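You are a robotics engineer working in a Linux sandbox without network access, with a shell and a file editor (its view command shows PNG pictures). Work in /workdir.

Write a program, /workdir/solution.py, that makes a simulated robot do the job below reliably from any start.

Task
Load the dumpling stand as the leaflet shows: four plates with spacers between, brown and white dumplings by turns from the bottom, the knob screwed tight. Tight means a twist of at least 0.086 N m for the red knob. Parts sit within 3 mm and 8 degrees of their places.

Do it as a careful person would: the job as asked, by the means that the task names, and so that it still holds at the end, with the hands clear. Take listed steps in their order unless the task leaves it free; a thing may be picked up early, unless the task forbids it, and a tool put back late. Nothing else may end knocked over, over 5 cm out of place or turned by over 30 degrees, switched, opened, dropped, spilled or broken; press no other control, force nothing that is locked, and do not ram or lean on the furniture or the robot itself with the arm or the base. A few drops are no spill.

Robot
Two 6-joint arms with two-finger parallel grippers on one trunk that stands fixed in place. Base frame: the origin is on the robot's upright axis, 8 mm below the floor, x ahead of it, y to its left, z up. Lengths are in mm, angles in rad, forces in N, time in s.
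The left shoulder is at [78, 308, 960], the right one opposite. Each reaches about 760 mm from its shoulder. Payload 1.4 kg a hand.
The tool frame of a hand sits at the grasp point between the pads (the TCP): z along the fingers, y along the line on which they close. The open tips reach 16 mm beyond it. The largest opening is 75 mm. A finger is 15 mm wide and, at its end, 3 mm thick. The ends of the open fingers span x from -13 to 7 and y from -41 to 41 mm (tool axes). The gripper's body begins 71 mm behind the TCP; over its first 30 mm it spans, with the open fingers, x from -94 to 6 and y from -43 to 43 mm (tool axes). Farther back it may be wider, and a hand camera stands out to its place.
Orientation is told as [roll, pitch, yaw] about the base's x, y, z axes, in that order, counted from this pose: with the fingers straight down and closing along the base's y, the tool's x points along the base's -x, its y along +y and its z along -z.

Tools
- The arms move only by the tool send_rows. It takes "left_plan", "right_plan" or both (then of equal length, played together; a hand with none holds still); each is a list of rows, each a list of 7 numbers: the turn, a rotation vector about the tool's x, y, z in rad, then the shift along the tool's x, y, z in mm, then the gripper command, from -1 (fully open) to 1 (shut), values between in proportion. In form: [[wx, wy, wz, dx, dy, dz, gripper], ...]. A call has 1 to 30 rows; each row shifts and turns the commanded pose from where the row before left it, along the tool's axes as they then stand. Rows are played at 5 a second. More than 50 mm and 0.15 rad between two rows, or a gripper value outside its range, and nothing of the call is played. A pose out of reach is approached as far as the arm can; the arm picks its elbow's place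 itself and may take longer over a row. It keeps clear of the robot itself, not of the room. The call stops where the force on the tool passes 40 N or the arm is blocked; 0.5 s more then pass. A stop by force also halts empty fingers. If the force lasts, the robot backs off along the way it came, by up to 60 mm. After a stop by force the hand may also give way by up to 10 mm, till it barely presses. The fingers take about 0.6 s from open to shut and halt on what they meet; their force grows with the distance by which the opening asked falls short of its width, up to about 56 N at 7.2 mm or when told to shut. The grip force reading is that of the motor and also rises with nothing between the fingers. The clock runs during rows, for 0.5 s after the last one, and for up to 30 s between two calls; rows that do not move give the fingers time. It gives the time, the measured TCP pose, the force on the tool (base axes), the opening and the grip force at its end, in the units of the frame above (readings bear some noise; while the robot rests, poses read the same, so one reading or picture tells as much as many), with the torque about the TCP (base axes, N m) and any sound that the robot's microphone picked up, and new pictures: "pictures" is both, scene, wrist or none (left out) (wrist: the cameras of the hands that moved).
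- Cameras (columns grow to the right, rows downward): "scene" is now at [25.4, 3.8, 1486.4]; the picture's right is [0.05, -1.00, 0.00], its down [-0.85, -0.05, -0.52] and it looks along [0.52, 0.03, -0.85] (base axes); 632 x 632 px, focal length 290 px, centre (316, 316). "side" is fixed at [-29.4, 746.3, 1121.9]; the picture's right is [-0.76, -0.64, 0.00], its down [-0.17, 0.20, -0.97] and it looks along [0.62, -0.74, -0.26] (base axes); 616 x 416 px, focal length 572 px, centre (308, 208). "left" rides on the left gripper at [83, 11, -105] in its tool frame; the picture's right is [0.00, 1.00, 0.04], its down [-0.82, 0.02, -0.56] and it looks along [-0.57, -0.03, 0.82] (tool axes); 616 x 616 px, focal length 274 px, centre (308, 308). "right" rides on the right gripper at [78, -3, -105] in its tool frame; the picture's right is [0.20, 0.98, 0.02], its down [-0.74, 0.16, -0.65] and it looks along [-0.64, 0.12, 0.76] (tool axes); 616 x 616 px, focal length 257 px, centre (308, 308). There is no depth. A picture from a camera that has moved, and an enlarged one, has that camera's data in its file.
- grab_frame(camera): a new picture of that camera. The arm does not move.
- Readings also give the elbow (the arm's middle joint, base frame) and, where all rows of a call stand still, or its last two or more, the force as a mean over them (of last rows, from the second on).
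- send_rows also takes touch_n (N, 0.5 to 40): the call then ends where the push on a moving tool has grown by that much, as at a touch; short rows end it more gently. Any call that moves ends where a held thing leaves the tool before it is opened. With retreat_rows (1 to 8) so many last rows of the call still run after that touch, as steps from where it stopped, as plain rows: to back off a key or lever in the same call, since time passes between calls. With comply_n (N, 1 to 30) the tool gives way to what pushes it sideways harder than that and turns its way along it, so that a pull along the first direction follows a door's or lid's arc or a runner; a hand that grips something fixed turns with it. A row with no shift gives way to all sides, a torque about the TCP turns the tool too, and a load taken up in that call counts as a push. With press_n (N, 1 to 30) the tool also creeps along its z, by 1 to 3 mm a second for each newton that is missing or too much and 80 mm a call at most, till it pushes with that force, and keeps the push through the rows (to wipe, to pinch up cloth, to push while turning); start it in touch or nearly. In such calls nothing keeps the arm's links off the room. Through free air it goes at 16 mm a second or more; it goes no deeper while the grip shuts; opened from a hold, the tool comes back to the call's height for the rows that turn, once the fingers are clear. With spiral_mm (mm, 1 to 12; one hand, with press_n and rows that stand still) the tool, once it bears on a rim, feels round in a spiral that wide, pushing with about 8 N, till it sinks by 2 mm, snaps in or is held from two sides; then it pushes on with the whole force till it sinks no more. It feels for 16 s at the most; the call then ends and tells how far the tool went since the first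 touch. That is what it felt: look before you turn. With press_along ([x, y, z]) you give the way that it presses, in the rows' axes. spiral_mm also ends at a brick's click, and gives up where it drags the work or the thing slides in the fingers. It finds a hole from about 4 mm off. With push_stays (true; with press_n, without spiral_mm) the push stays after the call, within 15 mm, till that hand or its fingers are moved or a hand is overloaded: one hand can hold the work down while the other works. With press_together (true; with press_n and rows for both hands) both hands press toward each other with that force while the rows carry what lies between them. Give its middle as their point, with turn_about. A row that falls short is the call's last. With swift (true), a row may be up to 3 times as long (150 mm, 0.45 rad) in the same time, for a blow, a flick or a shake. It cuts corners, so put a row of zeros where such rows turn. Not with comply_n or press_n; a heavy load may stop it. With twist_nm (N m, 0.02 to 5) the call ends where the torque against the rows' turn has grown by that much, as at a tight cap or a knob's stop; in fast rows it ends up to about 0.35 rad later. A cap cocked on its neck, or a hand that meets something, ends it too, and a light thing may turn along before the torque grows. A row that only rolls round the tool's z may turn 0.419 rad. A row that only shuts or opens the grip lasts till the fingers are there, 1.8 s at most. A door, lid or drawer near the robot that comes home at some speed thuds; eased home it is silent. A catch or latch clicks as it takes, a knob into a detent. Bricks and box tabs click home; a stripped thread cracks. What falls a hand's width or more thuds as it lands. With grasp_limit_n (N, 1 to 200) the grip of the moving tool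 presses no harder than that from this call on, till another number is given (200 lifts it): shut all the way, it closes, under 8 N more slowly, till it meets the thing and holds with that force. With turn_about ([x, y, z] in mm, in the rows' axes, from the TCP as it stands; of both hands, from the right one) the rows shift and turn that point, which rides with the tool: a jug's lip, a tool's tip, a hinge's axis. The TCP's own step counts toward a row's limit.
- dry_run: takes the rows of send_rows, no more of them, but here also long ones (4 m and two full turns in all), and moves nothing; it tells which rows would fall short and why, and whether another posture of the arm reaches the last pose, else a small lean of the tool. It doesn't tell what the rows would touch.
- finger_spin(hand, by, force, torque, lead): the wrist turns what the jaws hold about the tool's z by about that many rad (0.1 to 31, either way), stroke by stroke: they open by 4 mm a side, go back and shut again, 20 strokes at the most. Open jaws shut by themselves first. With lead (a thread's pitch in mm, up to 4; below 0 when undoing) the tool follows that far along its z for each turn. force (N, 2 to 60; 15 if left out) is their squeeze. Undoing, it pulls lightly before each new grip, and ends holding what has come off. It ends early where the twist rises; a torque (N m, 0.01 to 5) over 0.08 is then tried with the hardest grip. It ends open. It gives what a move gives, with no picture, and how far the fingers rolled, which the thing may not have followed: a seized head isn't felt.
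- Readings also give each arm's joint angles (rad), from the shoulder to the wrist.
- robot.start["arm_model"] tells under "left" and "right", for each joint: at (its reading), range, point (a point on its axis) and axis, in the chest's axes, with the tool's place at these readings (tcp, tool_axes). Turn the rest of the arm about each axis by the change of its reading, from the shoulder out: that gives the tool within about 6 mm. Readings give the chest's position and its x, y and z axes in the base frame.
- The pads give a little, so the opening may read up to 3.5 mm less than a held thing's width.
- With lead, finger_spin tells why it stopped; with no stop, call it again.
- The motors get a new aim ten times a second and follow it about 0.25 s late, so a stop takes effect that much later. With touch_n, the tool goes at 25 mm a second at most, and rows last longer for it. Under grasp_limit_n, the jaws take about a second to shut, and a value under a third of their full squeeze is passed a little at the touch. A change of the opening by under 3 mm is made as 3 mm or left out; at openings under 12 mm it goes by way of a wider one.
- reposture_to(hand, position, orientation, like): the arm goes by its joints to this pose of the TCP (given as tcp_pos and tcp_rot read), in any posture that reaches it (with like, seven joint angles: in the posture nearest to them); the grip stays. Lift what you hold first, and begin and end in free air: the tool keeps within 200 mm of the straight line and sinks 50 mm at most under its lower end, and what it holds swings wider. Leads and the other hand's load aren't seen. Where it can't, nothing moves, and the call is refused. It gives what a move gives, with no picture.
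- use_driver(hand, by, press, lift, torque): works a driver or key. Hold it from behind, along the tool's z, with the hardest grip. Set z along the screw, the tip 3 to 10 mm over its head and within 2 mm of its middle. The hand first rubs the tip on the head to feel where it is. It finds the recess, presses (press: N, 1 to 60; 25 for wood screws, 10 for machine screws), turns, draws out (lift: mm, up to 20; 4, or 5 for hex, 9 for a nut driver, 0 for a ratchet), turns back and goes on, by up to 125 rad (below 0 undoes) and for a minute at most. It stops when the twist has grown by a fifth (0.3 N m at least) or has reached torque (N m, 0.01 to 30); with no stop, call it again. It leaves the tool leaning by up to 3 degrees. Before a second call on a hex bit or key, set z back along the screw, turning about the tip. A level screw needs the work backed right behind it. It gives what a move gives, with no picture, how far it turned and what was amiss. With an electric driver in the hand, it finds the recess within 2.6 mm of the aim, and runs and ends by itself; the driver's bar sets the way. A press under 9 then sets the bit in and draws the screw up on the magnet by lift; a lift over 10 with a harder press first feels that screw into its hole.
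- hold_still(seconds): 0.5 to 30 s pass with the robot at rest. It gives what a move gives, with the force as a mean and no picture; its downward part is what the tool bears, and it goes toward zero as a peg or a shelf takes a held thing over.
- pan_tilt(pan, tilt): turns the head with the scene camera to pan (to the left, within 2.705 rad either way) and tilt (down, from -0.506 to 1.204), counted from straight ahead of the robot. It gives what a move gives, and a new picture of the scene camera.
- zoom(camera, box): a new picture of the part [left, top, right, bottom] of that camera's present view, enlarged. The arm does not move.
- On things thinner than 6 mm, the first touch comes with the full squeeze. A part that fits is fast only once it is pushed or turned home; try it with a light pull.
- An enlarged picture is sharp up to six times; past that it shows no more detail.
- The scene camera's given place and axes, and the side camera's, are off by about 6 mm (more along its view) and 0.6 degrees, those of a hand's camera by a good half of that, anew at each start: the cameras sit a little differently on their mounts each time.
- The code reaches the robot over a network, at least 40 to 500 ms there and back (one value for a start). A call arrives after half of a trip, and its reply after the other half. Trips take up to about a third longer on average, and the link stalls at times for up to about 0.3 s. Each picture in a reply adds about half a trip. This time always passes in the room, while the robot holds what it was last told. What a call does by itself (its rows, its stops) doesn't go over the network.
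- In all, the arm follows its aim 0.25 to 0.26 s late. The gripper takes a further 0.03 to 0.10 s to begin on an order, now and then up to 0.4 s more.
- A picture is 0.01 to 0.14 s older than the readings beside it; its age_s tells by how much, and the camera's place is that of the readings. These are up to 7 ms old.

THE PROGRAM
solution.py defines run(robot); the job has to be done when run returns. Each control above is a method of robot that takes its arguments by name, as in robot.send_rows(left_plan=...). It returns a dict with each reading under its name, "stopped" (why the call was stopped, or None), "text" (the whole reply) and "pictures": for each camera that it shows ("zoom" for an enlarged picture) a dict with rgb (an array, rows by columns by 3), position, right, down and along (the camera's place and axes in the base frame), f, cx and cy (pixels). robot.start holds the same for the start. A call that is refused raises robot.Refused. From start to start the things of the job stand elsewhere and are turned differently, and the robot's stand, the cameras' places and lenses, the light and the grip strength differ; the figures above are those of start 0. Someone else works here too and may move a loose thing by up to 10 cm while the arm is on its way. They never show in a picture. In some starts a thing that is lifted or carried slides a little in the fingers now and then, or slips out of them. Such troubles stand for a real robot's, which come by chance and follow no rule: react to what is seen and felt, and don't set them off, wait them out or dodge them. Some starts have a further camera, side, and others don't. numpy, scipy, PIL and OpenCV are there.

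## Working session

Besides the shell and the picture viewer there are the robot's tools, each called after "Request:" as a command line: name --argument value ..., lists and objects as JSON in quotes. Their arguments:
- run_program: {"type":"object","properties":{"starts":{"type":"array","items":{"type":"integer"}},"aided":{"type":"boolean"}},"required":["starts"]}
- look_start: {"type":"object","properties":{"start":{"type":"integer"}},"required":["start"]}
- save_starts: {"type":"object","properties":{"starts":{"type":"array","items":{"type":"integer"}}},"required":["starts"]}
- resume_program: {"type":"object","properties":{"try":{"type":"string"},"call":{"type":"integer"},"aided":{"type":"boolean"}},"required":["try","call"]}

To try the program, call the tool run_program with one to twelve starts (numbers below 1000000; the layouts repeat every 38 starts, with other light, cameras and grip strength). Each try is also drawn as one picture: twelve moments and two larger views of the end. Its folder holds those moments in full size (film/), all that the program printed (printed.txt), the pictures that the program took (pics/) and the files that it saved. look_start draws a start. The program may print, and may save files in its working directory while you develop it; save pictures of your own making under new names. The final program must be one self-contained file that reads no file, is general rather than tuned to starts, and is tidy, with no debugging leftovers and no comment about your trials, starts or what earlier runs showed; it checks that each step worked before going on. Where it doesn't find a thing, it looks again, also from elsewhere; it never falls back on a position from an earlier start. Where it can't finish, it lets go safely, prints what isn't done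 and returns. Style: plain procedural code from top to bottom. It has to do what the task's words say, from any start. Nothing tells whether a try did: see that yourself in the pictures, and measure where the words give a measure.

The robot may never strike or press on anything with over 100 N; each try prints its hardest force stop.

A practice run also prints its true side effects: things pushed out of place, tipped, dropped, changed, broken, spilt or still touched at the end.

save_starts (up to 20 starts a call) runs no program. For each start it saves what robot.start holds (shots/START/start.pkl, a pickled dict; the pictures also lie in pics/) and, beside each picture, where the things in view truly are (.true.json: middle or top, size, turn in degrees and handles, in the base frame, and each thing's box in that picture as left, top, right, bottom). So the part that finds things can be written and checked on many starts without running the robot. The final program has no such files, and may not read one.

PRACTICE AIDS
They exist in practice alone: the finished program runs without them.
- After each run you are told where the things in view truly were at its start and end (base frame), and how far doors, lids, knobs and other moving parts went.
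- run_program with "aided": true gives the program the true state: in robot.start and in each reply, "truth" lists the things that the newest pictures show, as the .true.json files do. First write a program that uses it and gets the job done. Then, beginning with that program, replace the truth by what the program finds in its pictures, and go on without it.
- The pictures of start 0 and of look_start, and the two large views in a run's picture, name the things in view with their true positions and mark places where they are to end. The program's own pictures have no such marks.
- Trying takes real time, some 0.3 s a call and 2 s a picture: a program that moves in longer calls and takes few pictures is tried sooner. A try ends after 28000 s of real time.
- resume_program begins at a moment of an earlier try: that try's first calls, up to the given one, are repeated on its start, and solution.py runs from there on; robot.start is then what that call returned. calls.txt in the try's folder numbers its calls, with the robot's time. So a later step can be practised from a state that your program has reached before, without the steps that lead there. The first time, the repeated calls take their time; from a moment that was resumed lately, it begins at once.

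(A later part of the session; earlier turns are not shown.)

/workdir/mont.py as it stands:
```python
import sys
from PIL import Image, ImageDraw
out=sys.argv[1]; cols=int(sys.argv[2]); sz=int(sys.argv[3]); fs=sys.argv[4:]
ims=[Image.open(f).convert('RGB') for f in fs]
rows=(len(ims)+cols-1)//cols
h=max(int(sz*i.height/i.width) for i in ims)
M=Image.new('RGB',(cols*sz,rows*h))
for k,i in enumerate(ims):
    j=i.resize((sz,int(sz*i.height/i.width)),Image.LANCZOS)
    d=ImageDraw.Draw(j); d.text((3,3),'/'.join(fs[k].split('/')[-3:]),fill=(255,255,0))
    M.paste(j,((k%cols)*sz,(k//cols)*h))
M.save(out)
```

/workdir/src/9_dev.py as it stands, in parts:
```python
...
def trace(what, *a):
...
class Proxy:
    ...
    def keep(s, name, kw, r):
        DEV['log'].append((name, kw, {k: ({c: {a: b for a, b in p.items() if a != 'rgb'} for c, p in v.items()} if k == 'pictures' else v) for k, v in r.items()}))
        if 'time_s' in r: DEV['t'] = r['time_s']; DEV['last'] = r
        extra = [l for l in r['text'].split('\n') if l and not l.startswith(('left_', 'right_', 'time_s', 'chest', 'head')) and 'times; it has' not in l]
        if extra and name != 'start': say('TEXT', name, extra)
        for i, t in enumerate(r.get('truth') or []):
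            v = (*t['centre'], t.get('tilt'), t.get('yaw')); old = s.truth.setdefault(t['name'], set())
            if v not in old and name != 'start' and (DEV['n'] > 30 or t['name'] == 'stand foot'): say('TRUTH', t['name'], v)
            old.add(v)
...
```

```bash
cd /workdir && sed -i "s/and 'times; it has' not in l\]/and 'times; it has' not in l and l != 'taken' and 'joints allow' not in l]/" src/9_dev.py; cat > tr.sh <<'E'
#!/bin/bash
# tr.sh run from to [exclude-regex]
awk -v a=$2 -v b=$3 '{ if (match($0,/^\[[0-9]+/)) n=substr($0,2,RLENGTH-1)+0; if (n>=a && n<=b) print }' /workdir/runs/$1/trace.txt | grep -v -E "taken|joints allow|${4:-@@@}" | cut -c1-${W:-170}
E
chmod +x tr.sh; ./tr.sh 009_start11 90 300 "drive|settle|look|^ " | head -90; ./tr.sh 009_start19 26 70 "drive|^ "
```

```text
[96 182s] NOTE turn left -120.54
[97 185s] TRUTH brown dumpling (510.0, -74.0, 780.0, 1, 115.0)
[97 185s] TRUTH steamer plate (539.0, -97.0, 772.0, 1, 110.0)
[98 188s] TRUTH brown dumpling (526.0, -62.0, 780.0, 0, 83.0)
[98 188s] TRUTH steamer plate (538.0, -97.0, 771.0, 0, 79.0)
[99 191s] TRUTH brown dumpling (543.0, -60.0, 780.0, 0, 55.0)
[99 191s] TRUTH steamer plate (538.0, -96.0, 771.0, 0, 51.0)
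[101 193s] NOTE turn left -5.50
[102 195s] TRUTH brown dumpling (544.0, -60.0, 780.0, 1, 54.0)
[102 195s] TRUTH steamer plate (538.0, -97.0, 772.0, 1, 51.0)
[103 195s] NOTE turn left 0.03
[104 198s] TRUTH brown dumpling (544.0, -60.0, 780.0, 0, 55.0)
[104 198s] TRUTH steamer plate (539.0, -97.0, 771.0, 0, 51.0)
[104 198s] PLAN 29.95 br10 [ 383. -340.  761.] right [-7. 44. -4.]
[111 211s] NOTE gap 29.70 34.07
[112 214s] TRUTH brown dumpling (385.0, -335.0, 816.0, 0, 64.0)
[114 219s] TRUTH brown dumpling (508.0, -74.0, 807.0, 0, 67.0)
[117 222s] TRUTH brown dumpling (544.0, -60.0, 779.0, 3, 54.0)
[117 222s] TRUTH steamer plate (539.0, -97.0, 772.0, 3, 51.0)
[117 222s] TRUTH brown dumpling (510.0, -73.0, 787.0, 0, 68.0)
[120 224s] TRUTH brown dumpling (543.0, -60.0, 779.0, 4, 55.0)
[120 224s] TRUTH steamer plate (539.0, -97.0, 772.0, 4, 52.0)
[120 224s] TRUTH brown dumpling (511.0, -77.0, 787.0, 2, 66.0)
[121 225s] TRUTH brown dumpling (543.0, -60.0, 780.0, 4, 56.0)
[121 225s] TRUTH steamer plate (539.0, -97.0, 772.0, 4, 53.0)
[121 225s] TRUTH brown dumpling (509.0, -77.0, 786.0, 3, 67.0)
[122 227s] TRUTH brown dumpling (542.0, -60.0, 780.0, 4, 57.0)
[122 227s] TRUTH brown dumpling (509.0, -77.0, 786.0, 4, 67.0)
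[123 228s] TRUTH brown dumpling (541.0, -60.0, 780.0, 4, 58.0)
[123 228s] TRUTH steamer plate (539.0, -97.0, 772.0, 4, 55.0)
[123 228s] TRUTH brown dumpling (508.0, -79.0, 786.0, 4, 67.0)
[124 229s] TRUTH brown dumpling (541.0, -60.0, 780.0, 4, 59.0)
[129 235s] TRUTH steamer plate (539.0, -97.0, 772.0, 4, 56.0)
[130 236s] TRUTH brown dumpling (540.0, -59.0, 779.0, 4, 61.0)
[130 236s] TRUTH steamer plate (539.0, -97.0, 772.0, 4, 57.0)
[130 236s] TRUTH brown dumpling (506.0, -86.0, 787.0, 4, 69.0)
[131 238s] TRUTH brown dumpling (533.0, -60.0, 779.0, 3, 71.0)
[131 238s] TRUTH steamer plate (539.0, -97.0, 772.0, 3, 67.0)
[131 238s] TRUTH brown dumpling (503.0, -95.0, 787.0, 3, 83.0)
[133 238s] NOTE placed [ 4.61 -9.52 -2.53] 2.75
[138 248s] TRUTH brown dumpling (533.0, -61.0, 783.0, 3, 73.0)
[138 248s] TRUTH steamer plate (539.0, -97.0, 772.0, 3, 69.0)
[138 248s] TRUTH brown dumpling (504.0, -98.0, 789.0, 3, 85.0)
[141 252s] TRUTH brown dumpling (533.0, -61.0, 783.0, 4, 73.0)
[141 252s] TRUTH steamer plate (539.0, -97.0, 772.0, 4, 69.0)
[141 252s] TRUTH brown dumpling (504.0, -98.0, 789.0, 4, 85.0)
[141 252s] NOTE turn left -15.28
[142 255s] TRUTH brown dumpling (536.0, -60.0, 782.0, 3, 66.0)
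[142 255s] TRUTH steamer plate (539.0, -97.0, 772.0, 3, 63.0)
[142 255s] TRUTH brown dumpling (503.0, -94.0, 787.0, 3, 78.0)
[143 255s] NOTE turn left -6.96
[144 257s] TRUTH brown dumpling (542.0, -60.0, 782.0, 3, 58.0)
[144 257s] TRUTH steamer plate (539.0, -97.0, 772.0, 3, 55.0)
[144 257s] TRUTH brown dumpling (504.0, -88.0, 787.0, 3, 70.0)
[145 257s] NOTE turn left 0.06
[146 259s] TRUTH brown dumpling (542.0, -59.0, 780.0, 1, 58.0)
[146 259s] TRUTH steamer plate (539.0, -96.0, 772.0, 1, 54.0)
[146 259s] TRUTH brown dumpling (505.0, -87.0, 788.0, 1, 70.0)
[146 259s] PLAN 29.64 br7 [ 417. -401.  760.] right [14. 50. 39.]
[156 275s] TRUTH brown dumpling (419.0, -396.0, 765.0, 0, -117.0)
[156 275s] NOTE gap 34.30 34.06
[157 278s] TRUTH brown dumpling (421.0, -397.0, 818.0, 0, -117.0)
[159 283s] TRUTH brown dumpling (526.0, -134.0, 810.0, 1, -91.0)
[162 287s] TRUTH brown dumpling (529.0, -131.0, 788.0, 1, -91.0)
[162 287s] TRUTH brown dumpling (543.0, -60.0, 781.0, 0, 58.0)
[162 287s] TRUTH steamer plate (539.0, -97.0, 771.0, 0, 54.0)
[162 287s] TRUTH brown dumpling (505.0, -88.0, 788.0, 0, 70.0)
[165 289s] TRUTH brown dumpling (529.0, -132.0, 787.0, 2, -91.0)
[165 289s] TRUTH brown dumpling (542.0, -61.0, 783.0, 3, 59.0)
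[165 289s] TRUTH brown dumpling (504.0, -89.0, 788.0, 3, 71.0)
[166 290s] TRUTH brown dumpling (530.0, -132.0, 787.0, 2, -91.0)
[166 290s] TRUTH brown dumpling (541.0, -60.0, 783.0, 3, 60.0)
[166 290s] TRUTH steamer plate (539.0, -97.0, 772.0, 3, 56.0)
[166 290s] TRUTH brown dumpling (504.0, -90.0, 788.0, 3, 72.0)
[167 291s] TRUTH brown dumpling (530.0, -132.0, 786.0, 3, -91.0)
[167 291s] TRUTH brown dumpling (540.0, -60.0, 783.0, 4, 60.0)
[167 291s] TRUTH brown dumpling (504.0, -90.0, 788.0, 4, 72.0)
[171 296s] TRUTH brown dumpling (530.0, -132.0, 786.0, 4, -91.0)
[172 297s] TRUTH brown dumpling (530.0, -132.0, 786.0, 4, -90.0)
[175 300s] TRUTH brown dumpling (529.0, -129.0, 788.0, 0, -93.0)
[175 300s] TRUTH brown dumpling (541.0, -60.0, 780.0, 0, 59.0)
[175 300s] TRUTH steamer plate (539.0, -97.0, 771.0, 0, 56.0)
[175 300s] TRUTH brown dumpling (505.0, -88.0, 788.0, 0, 71.0)
[176 303s] TRUTH brown dumpling (525.0, -127.0, 788.0, 0, -102.0)
[176 303s] TRUTH brown dumpling (545.0, -60.0, 780.0, 0, 53.0)
[176 303s] TRUTH steamer plate (539.0, -97.0, 771.0, 0, 50.0)
[176 303s] TRUTH brown dumpling (506.0, -85.0, 788.0, 0, 65.0)
[178 303s] NOTE placed [ 3.41 -4.27  4.63] 0.66
[178 303s] PLAN 24.99 sp20 [380. -25. 754.] right [41. 55. 42.]
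[186 317s] NOTE gap 16.20 17.03
[27 74s] look right calibrate s=0.916 11 
[27 74s] PLAN 28.85 pl2 [452. 394. 755.] left [-27.  55. -19.]
[29 80s] look left pick<load_tier s=0.916 9 
[30 83s]  settle pick<load_tier left 0 [ 1.26 -0.28 -0.33]
[32 85s] look left pick<load_tier s=0.917 9 
[34 88s]  settle pick<load_tier left 2 [ 0.58 -0.1  -0.17]
[35 89s] TRUTH steamer plate (462.0, 401.0, 750.0, 0, -136.0)
[35 89s] NOTE gap 16.30 16.48
[36 92s] TRUTH steamer plate (463.0, 401.0, 799.0, 0, -136.0)
[37 92s] look left pick<load_tier s=0.917 8 pl2*:0.64/4(1.1 0.8 0.3|0.7 -4.8)
[38 98s] TRUTH steamer plate (514.0, 57.0, 951.0, 1, -124.0)
[39 98s] look right look_from_both<thread s=0.917 5 pl2*:0.43/10(-2.1 1.5 -0.1|0.1 -1.9)
[40 98s] look left look_from_both<thread s=0.917 7 pl2*:0.60/1(0.0 -0.2 0.0|0.0 -0.8)
[41 100s] TRUTH steamer plate (513.0, 56.0, 938.0, 1, -125.0)
[42 101s] TRUTH steamer plate (514.0, 54.0, 937.0, 1, -125.0)
[43 102s] TRUTH steamer plate (516.0, 54.0, 939.0, 1, -125.0)
[44 104s] TRUTH steamer plate (516.0, 53.0, 939.0, 1, -125.0)
[45 105s] TRUTH steamer plate (515.0, 55.0, 937.0, 1, -125.0)
[45 105s]  settle thread<load_tier left 5 [ 0.28 -0.61  0.11]
[46 105s] TRUTH steamer plate (514.0, 55.0, 937.0, 0, -125.0)
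[46 105s] look right look_from_both<thread s=0.917 3 pl2*:0.40/11(-1.8 1.6 -0.6|0.1 -0.8)
[47 105s] look left look_from_both<thread s=0.917 8 pl2*:0.59/0(-0.0 0.0 0.0|0.0 -0.3)
[48 107s] TRUTH steamer plate (515.0, 54.0, 933.0, 0, -125.0)
[49 108s] TRUTH steamer plate (514.0, 55.0, 932.0, 1, -125.0)
[50 109s] TRUTH steamer plate (516.0, 53.0, 934.0, 1, -125.0)
[51 110s] TRUTH steamer plate (515.0, 54.0, 933.0, 1, -125.0)
[51 110s]  settle thread<load_tier left 4 [-0.08  0.13  0.45]
[52 112s] TRUTH steamer plate (518.0, 53.0, 932.0, 1, -124.0)
[53 112s] peek
[54 115s] TRUTH stand foot (512.0, 55.0, 830.0, 0, -69.0)
[54 115s] TRUTH steamer plate (523.0, 50.0, 926.0, 3, -124.0)
[55 115s] peek
[56 119s] TRUTH stand foot (515.0, 53.0, 831.0, 2, -69.0)
[56 119s] TRUTH steamer plate (530.0, 47.0, 925.0, 4, -124.0)
[57 119s] peek
[58 124s] TRUTH stand foot (515.0, 54.0, 830.0, 2, -69.0)
[58 124s] TRUTH steamer plate (538.0, 51.0, 915.0, 31, -122.0)
[59 124s] peek
[60 130s] TRUTH stand foot (521.0, 47.0, 833.0, 7, -69.0)
[60 130s] TRUTH steamer plate (553.0, 40.0, 917.0, 25, -123.0)
[61 130s] peek
[62 138s] TRUTH stand foot (523.0, 39.0, 835.0, 11, -70.0)
[62 138s] TRUTH steamer plate (559.0, 27.0, 919.0, 22, -126.0)
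[63 140s] TRUTH stand foot (524.0, 37.0, 836.0, 13, -70.0)
[63 140s] TRUTH steamer plate (561.0, 23.0, 919.0, 21, -127.0)
[64 140s] peek
[65 147s] TRUTH stand foot (525.0, 37.0, 836.0, 13, -70.0)
[65 147s] TRUTH steamer plate (563.0, 22.0, 921.0, 18, -128.0)
[66 149s] TRUTH stand foot (511.0, 52.0, 830.0, 0, -74.0)
[66 149s] TRUTH steamer plate (581.0, 33.0, 759.0, 11, -119.0)
[66 149s] Traceback (most recent call last):
RuntimeError: the left arm was stopped: stopped in row 5 (left hand): the held thing left the tool; the commanded pose is now the measured one
```

```bash
cd /workdir && python3 mont.py pics/m.png 4 480 $(for n in 33 37 39 44 45 62 73 78 83 84 88 89; do printf "runs/009_start11/o%04d.jpg " $n; done)
```

```text
(no output)
```

View /workdir/pics/m.png

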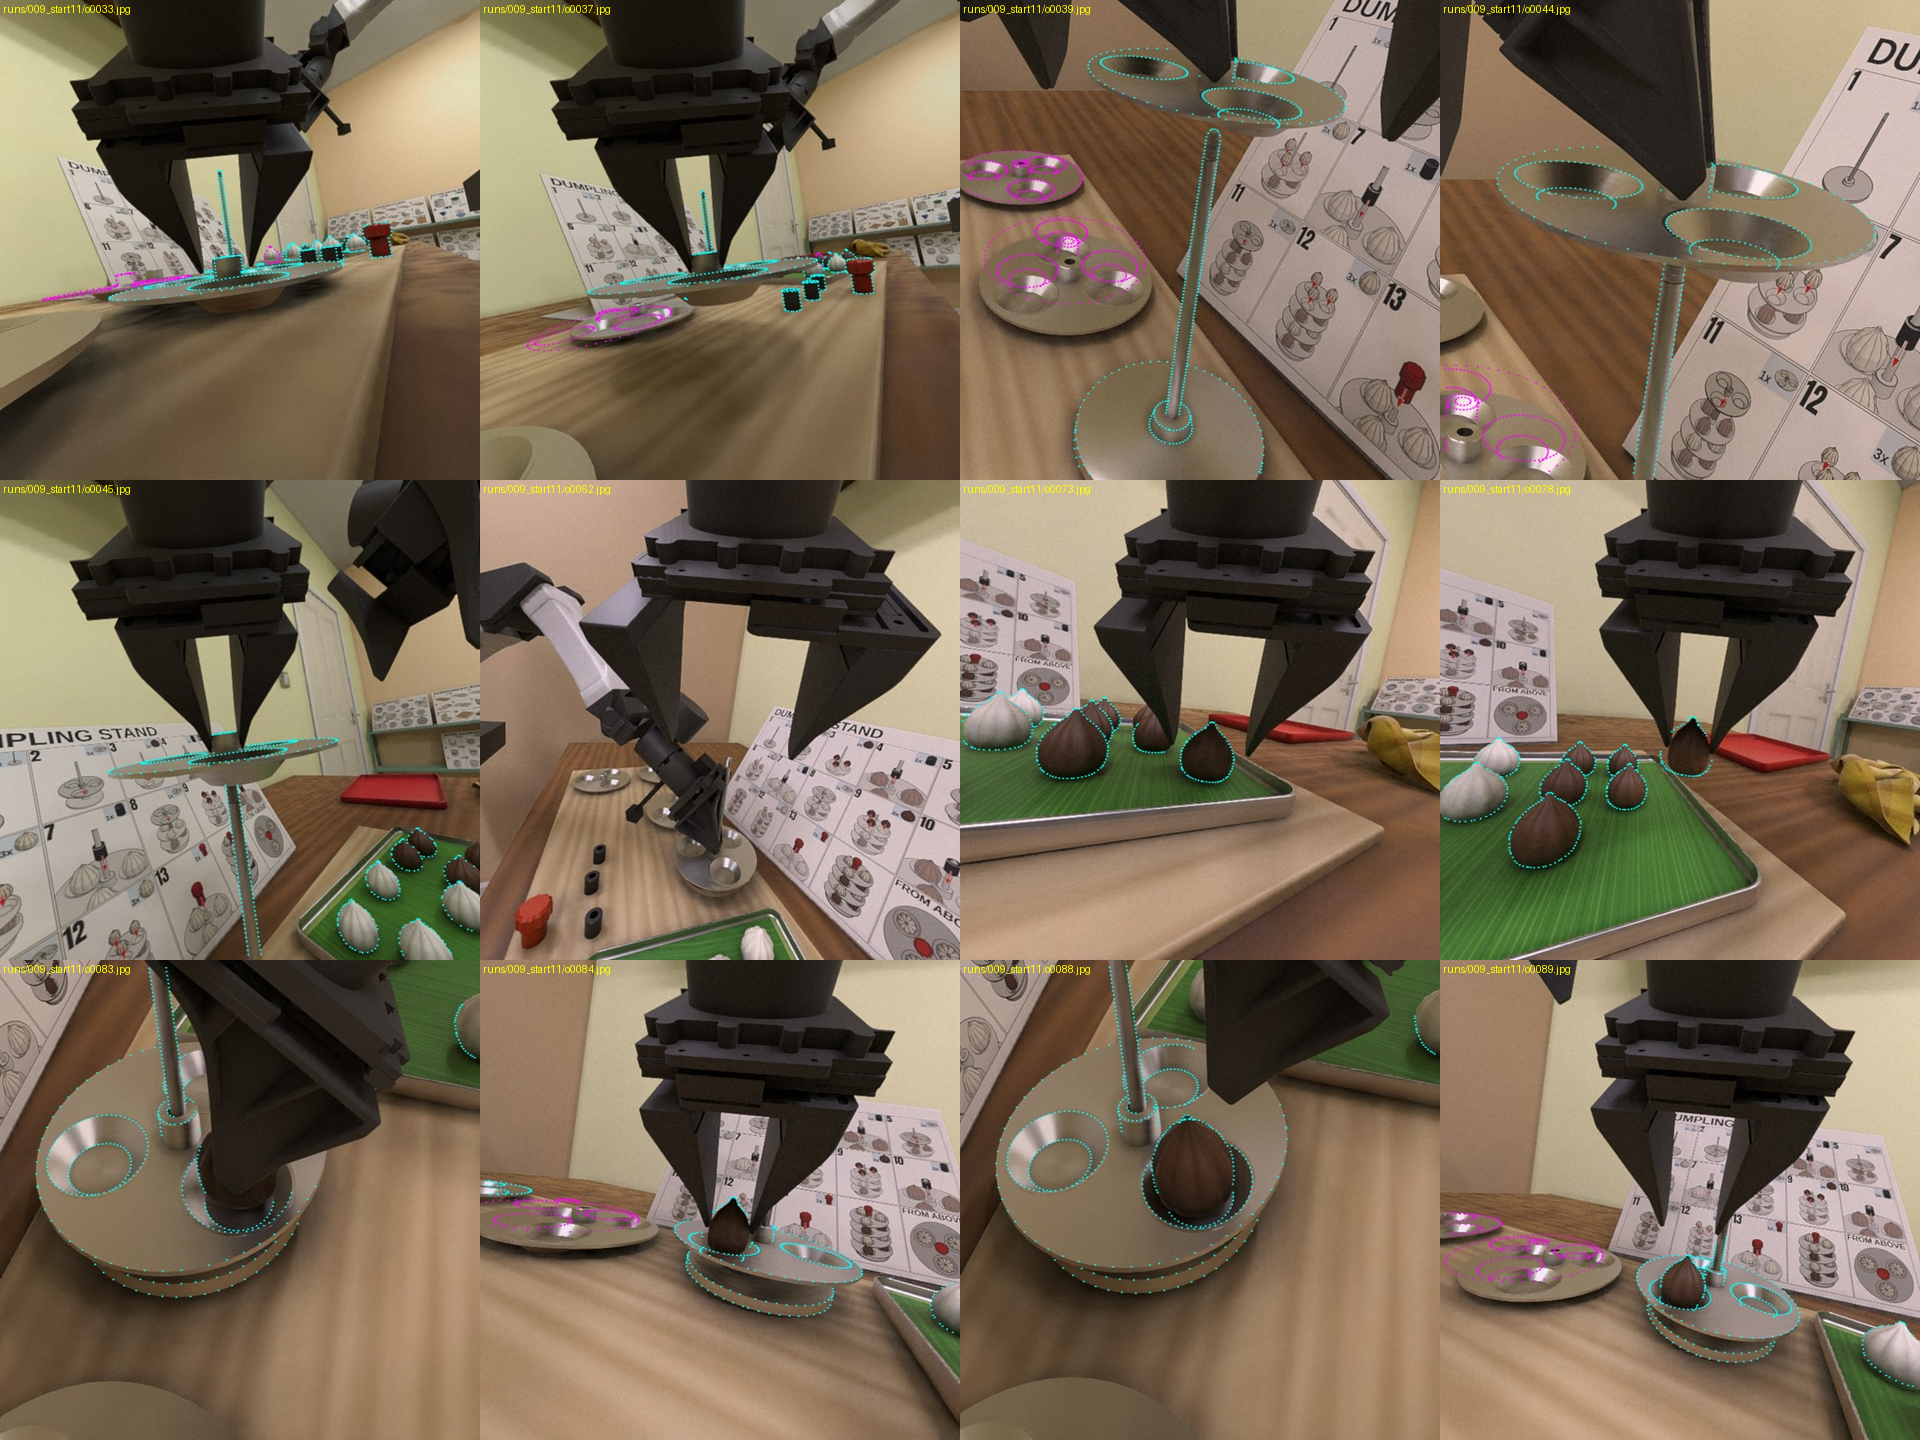

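```bash
cd /workdir && ./tr.sh 009_start11 90 104 "TRUTH"; python3 mont.py pics/m.png 4 400 $(for n in 92 101 103 132 177; do printf "runs/009_start11/o%04d.jpg " $n; done) $(ls runs/009_start11/o0{19,2}*.jpg | tail -13 | head -3);  ./tr.sh 009_start11 178 300 "drive|^ |peek"; grep -c . runs/009_start11/trace.txt; grep "pl0" runs/009_start11/trace.txt | head -2
```

```text
[90 176s]   drive right 12 [-1  1 -1  1  1 -1] [-3.8  6.1  1.7 -1.3  6.4 -4.2] F [-1.1, 0.6, -0.1] gap 0.00
[91 176s] look left look_from_both<turn_plate s=0.946 7 
[92 176s] look right look_from_both<turn_plate s=0.947 7 pl0:0.27/3
[93 179s]   drive right 7 [-1  1  1 -1  1 -1] [ 0.8  1.  -3.3  8.1  2.3 -1. ] F [-0.3, -0.3, 1.2] gap 0.00
[94 180s]   drive right 1 [ 1  0  0  1 -1  1] [ 3.1  0.  -0.   3.   1.2 -3.6] F [0.3, 0.0, -0.3] gap 0.00
[95 181s]   drive right 1 [ 1  0  0  0 -1  1] [  0.7  -0.    0.  -15.9  -5.8   6.2] F [-0.8, 0.5, 0.2] gap 0.00
[96 182s]   drive right 1 [-1  0  0  0  1 -1] [-4.  -0.   0.  -0.  -2.4  2.9] F [-1.5, 0.4, -0.1] gap 0.00
[96 182s]  settle turn_plate<load_tier right 3 [ 2.25 -1.22 -0.06]
[96 182s] NOTE turn left -120.54
[97 185s]   drive right 9 [ 1 -1  1 -1 -1  1] [-0.3 -5.5  3.3  5.1  6.4 -0.6] F [1.4, -0.2, -0.4] gap 0.00
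[98 188s]   drive right 9 [ 1  1 -1  1 -1  1] [ 3.2  1.6  4.  -5.5 -3.6  2.8] F [-2.4, -0.7, 0.0] gap 0.00
[99 191s]   drive right 9 [ 1  1 -1  1 -1  1] [-1.9  4.6 -5.  12.6  1.7 -0.9] F [-1.3, -1.4, 1.3] gap 0.00
[100 193s]   drive right 8 [ 1  1 -1  1 -1  1] [ 0.6  4.3  1.2  2.9 -0.6 -3.2] F [-1.6, -1.5, 0.5] gap 0.00
[101 193s] look left turn_plate<load_tier s=0.946 3 pl3:0.26/3 br9:0.20/5
[101 193s] NOTE turn left -5.50
[102 195s]   drive right 3 [ 1  1 -1  1 -1  1] [-0.8 -0.   4.   3.   0.2  1.7] F [-1.1, -1.4, 0.7] gap 0.00
[103 195s] look left turn_plate<load_tier s=0.946 2 pl3:0.29/5 br9:0.24/8
[103 195s] NOTE turn left 0.03
[104 198s]   drive right 7 [-1 -1 -1  1  1  1] [ 1.2 -4.9 -6.1 -2.6 -6.1 -2.3] F [-0.2, -0.4, -0.2] gap 0.00
[104 198s] PLAN 29.95 br10 [ 383. -340.  761.] right [-7. 44. -4.]
[178 303s] look right look_from_both<set_in s=0.946 11 pl3:0.36/11(-0.8 -1.0 -0.0|2.5 0.7) pl0:0.33/2 br7:0.25/7 br10:0.26/0 br9:1.00/14(0.3 -0.1 -2.2|1.5 -0.5)
[178 303s] NOTE placed [ 3.41 -4.27  4.63] 0.66
[178 303s] PLAN 24.99 sp20 [380. -25. 754.] right [41. 55. 42.]
[181 310s] look right pick<load_tier s=0.946 10 pl3:0.35/7 pl0:0.34/1 br10:0.49/4
[183 313s]  settle pick<load_tier right 1 [-0.79 -1.14 -2.25]
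[185 315s] look right pick<load_tier s=0.946 5 pl1:0.46/2
[185 315s]  settle pick<load_tier right 0 [ 0.13 -0.02 -0.52]
[186 317s] NOTE gap 16.20 17.03
[187 320s] TRUTH black spacer (379.0, -22.0, 804.0, 0, 141.0)
[188 320s] look right pick<load_tier s=0.946 12 pl3:0.46/9(-0.4 -1.0 -1.2|1.5 0.1) pl0:0.31/2 br10:0.40/4 br7:1.00/46(2.2 6.7 4.6|3.8 -2.3) sp20*:0.98/0(0.3 -0.3 0.2|0.7 
[189 325s] TRUTH black spacer (538.0, -97.0, 959.0, 0, 143.0)
[190 325s] look left look_from_both<thread s=0.946 13 pl3:0.25/3 br10:0.08/1 br9:0.07/0 sp20*:0.94/1(0.8 0.3 -0.2|0.4 -0.0)
[191 325s] look right look_from_both<thread s=0.946 5 pl0:0.13/7 sp20*:1.00/0(-0.0 0.0 0.1|0.1 0.0)
[192 328s] TRUTH black spacer (541.0, -97.0, 949.0, 1, 143.0)
[193 329s] TRUTH black spacer (539.0, -97.0, 945.0, 0, 143.0)
[193 329s]  settle thread<load_tier right 2 [0.17 0.05 0.82]
[194 329s] look left look_from_both<thread s=0.946 6 sp20*:0.85/2(0.3 -0.1 0.2|0.1 -0.0)
[195 329s] look right look_from_both<thread s=0.946 6 pl0:0.11/1 br9:0.38/3 sp20*:1.00/0(-0.0 0.0 0.1|0.0 0.0)
[196 331s] TRUTH black spacer (539.0, -97.0, 942.0, 0, 143.0)
[196 331s]  settle thread<load_tier right 1 [-0.21 -0.   -1.14]
[197 332s] TRUTH black spacer (539.0, -96.0, 933.0, 1, 143.0)
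[199 335s] TRUTH stand foot (539.0, -96.0, 836.0, 0, -98.0)
[199 335s] TRUTH brown dumpling (546.0, -60.0, 780.0, 0, 53.0)
[199 335s] TRUTH black spacer (540.0, -96.0, 924.0, 1, 143.0)
[199 335s] TRUTH steamer plate (539.0, -96.0, 772.0, 0, 50.0)
[199 335s] TRUTH brown dumpling (506.0, -84.0, 788.0, 0, 65.0)
[201 338s] TRUTH black spacer (538.0, -97.0, 892.0, 1, 143.0)
[203 341s] TRUTH black spacer (538.0, -97.0, 870.0, 2, 144.0)
[205 344s] TRUTH black spacer (538.0, -97.0, 844.0, 1, 144.0)
[207 347s] TRUTH black spacer (538.0, -97.0, 819.0, 1, 144.0)
[209 350s] TRUTH black spacer (539.0, -96.0, 796.0, 1, 144.0)
[211 351s] TRUTH black spacer (539.0, -97.0, 793.0, 0, 143.0)
[213 354s] look left look_from_both<thread s=0.946 10 pl3:0.29/8 br10:0.14/3 br9:0.11/0
[214 354s] look right look_from_both<thread s=0.946 10 pl3:0.36/8 pl0:0.23/1 br7:0.32/8 br10:0.30/0 br9:0.05/3
[214 354s] NOTE placed [-0.31 -0.25 37.62 -0.01 -0.01  0.08] 37.44
[214 354s] PLAN 19.49 pl0 [542.  81. 754.] left [ -4.  55. -60.]
[217 363s] look left pick<load_tier s=0.945 6 pl0:0.16/3 pl3:0.35/6 br9:0.23/1
[217 363s] Traceback (most recent call last):
AssertionError

566
[8 25s] look left calibrate s=0.944 18 pl0:0.75/9(0.9 0.4 3.2|1.3 0.3) kn17:0.95/9(1.4 0.4 -2.1|0.3 0.1) wh11:0.29/0
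[14 39s] look left calibrate s=0.944 15 pl3:0.72/11(2.1 5.9 -2.3|0.5 -0.2) pl0:0.06/1 st4:0.70/9(-1.4 -0.9 1.6|0.3 -0.2) wh12:0.46/0 br8:0.48/2
```

View /workdir/pics/m.png

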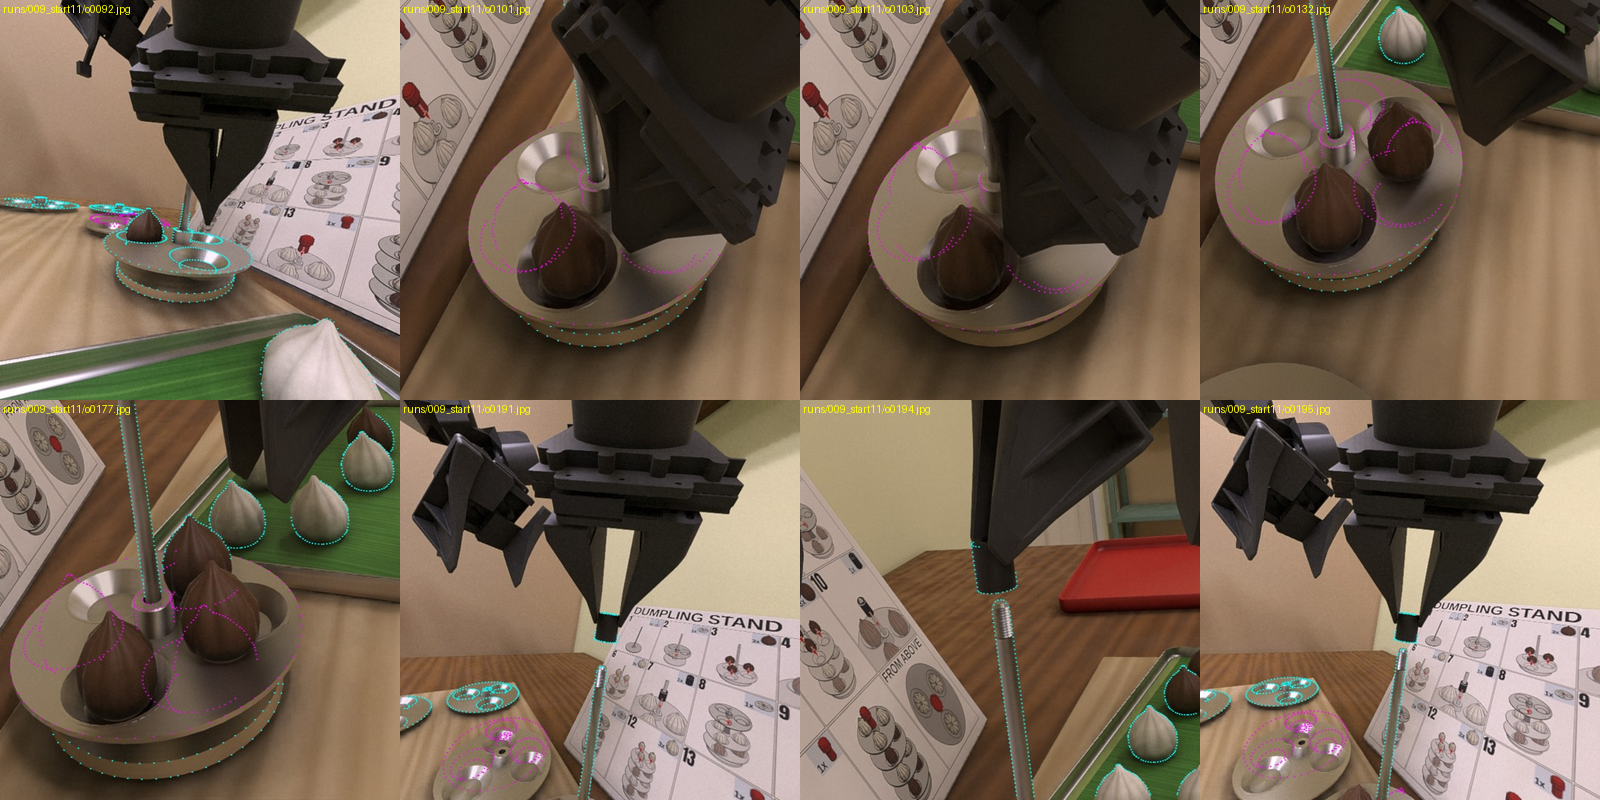

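```bash
cd /workdir && python3 - <<'E'
import pickle,cv2,numpy as np
L=pickle.load(open('runs/009_start11/log.pkl','rb'))
for i in (75,76,77,79,85,86,111,112,114,156,157,159,165):
    r=L[i][2]; print(i,L[i][0],r['time_s'],r['right_finger_gap'],r['right_gripper_force'],end=' | ')
print([t for t in L[217][2]['truth'] if 'dump' in t['name']])
print([t for t in L[0][2]['truth'] if 'brown' in t['name']])
ims=[cv2.imread(f'runs/009_start11/o{n:04d}.jpg')[y:y+260,x:x+260] for n,x,y in((88,170,130),(101,140,250),(132,80,190),(177,50,270),(177,200,190))]
cv2.imwrite('pics/m.png',cv2.resize(np.clip(np.hstack(ims)*2.,0,255).astype(np.uint8),None,fx=1.4,fy=1.4))
E
cat runs/009_start11/calls.txt | sed -n 75,80p | cut -c1-200
```

```text
75 send_rows 152.0 45.9 0.1 | 76 send_rows 153.4 31.4 2.8 | 77 send_rows 156.1 25.7 5.0 | 79 send_rows 162.3 25.7 5.4 | 85 send_rows 167.6 25.7 5.2 | 86 send_rows 168.7 32.7 0.1 | 111 send_rows 211.0 29.7 6.5 | 112 send_rows 213.8 25.7 5.3 | 114 send_rows 219.1 25.7 5.0 | 156 send_rows 275.2 34.3 0.1 | 157 send_rows 278.0 28.1 5.3 | 159 send_rows 283.4 28.1 3.4 | 165 send_rows 288.9 28.1 3.7 | [{'name': 'brown dumpling', 'centre': [479.0, -413.0, 765.0], 'size': [34.0, 33.0, 35.0], 'yaw': -31.0, 'tilt': 0, 'foot_top_z': [747.0, 782.0]}, {'name': 'brown dumpling', 'centre': [525.0, -127.0, 788.0], 'size': [34.0, 33.0, 35.0], 'yaw': -102.0, 'tilt': 0, 'foot_top_z': [770.0, 806.0]}, {'name': 'brown dumpling', 'centre': [546.0, -60.0, 780.0], 'size': [34.0, 33.0, 35.0], 'yaw': 53.0, 'tilt': 0, 'foot_top_z': [763.0, 798.0]}, {'name': 'white dumpling', 'centre': [513.0, -299.0, 765.0], 'size': [34.0, 33.0, 35.0], 'yaw': 121.0, 'tilt': 0, 'foot_top_z': [747.0, 782.0]}, {'name': 'white dumpling', 'centre': [443.0, -295.0, 765.0], 'size': [34.0, 33.0, 35.0],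 'yaw': 36.0, 'tilt': 0, 'foot_top_z': [747.0, 782.0]}, {'name': 'white dumpling', 'centre': [363.0, -272.0, 765.0], 'size': [34.0, 33.0, 35.0], 'yaw': 89.0, 'tilt': 0, 'foot_top_z': [747.0, 782.0]}, {'name': 'brown dumpling', 'centre': [494.0, -369.0, 765.0], 'size': [34.0, 33.0, 35.0], 'yaw': -155.0, 'tilt': 0, 'foot_top_z': [747.0, 782.0]}, {'name': 'brown dumpling', 'centre': [439.0, -349.0, 765.0], 'size': [34.0, 33.0, 35.0], 'yaw': -138.0, 'tilt': 0, 'foot_top_z': [747.0, 782.0]}, {'name': 'brown dumpling', 'centre': [506.0, -85.0, 788.0], 'size': [34.0, 33.0, 35.0], 'yaw': 65.0, 'tilt': 0, 'foot_top_z': [770.0, 806.0]}]
[{'name': 'brown dumpling', 'centre': [479.0, -413.0, 765.0], 'size': [34.0, 33.0, 35.0], 'yaw': -31.0, 'tilt': 0, 'foot_top_z': [747.0, 782.0]}, {'name': 'brown dumpling', 'centre': [418.0, -396.0, 765.0], 'size': [34.0, 33.0, 35.0], 'yaw': -117.0, 'tilt': 0, 'foot_top_z': [747.0, 782.0]}, {'name': 'brown dumpling', 'centre': [356.0, -407.0, 765.0], 'size': [34.0, 33.0, 35.0], 'yaw': 65.0, 'tilt': 0, 'foot_top_z': [747.0, 782.0]}, {'name': 'brown dumpling', 'centre': [494.0, -369.0, 765.0], 'size': [34.0, 33.0, 35.0], 'yaw': -155.0, 'tilt': 0, 'foot_top_z': [747.0, 782.0]}, {'name': 'brown dumpling', 'centre': [439.0, -349.0, 765.0], 'size': [34.0, 33.0, 35.0], 'yaw': -138.0, 'tilt': 0, 'foot_top_z': [747.0, 782.0]}, {'name': 'brown dumpling', 'centre': [384.0, -335.0, 765.0], 'size': [34.0, 33.0, 35.0], 'yaw': 64.0, 'tilt': 0, 'foot_top_z': [747.0, 782.0]}]
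75 152.0 s send_rows
76 153.4 s send_rows
77 156.1 s send_rows
78 156.3 s grab_frame
79 162.3 s send_rows
80 162.5 s zoom
```

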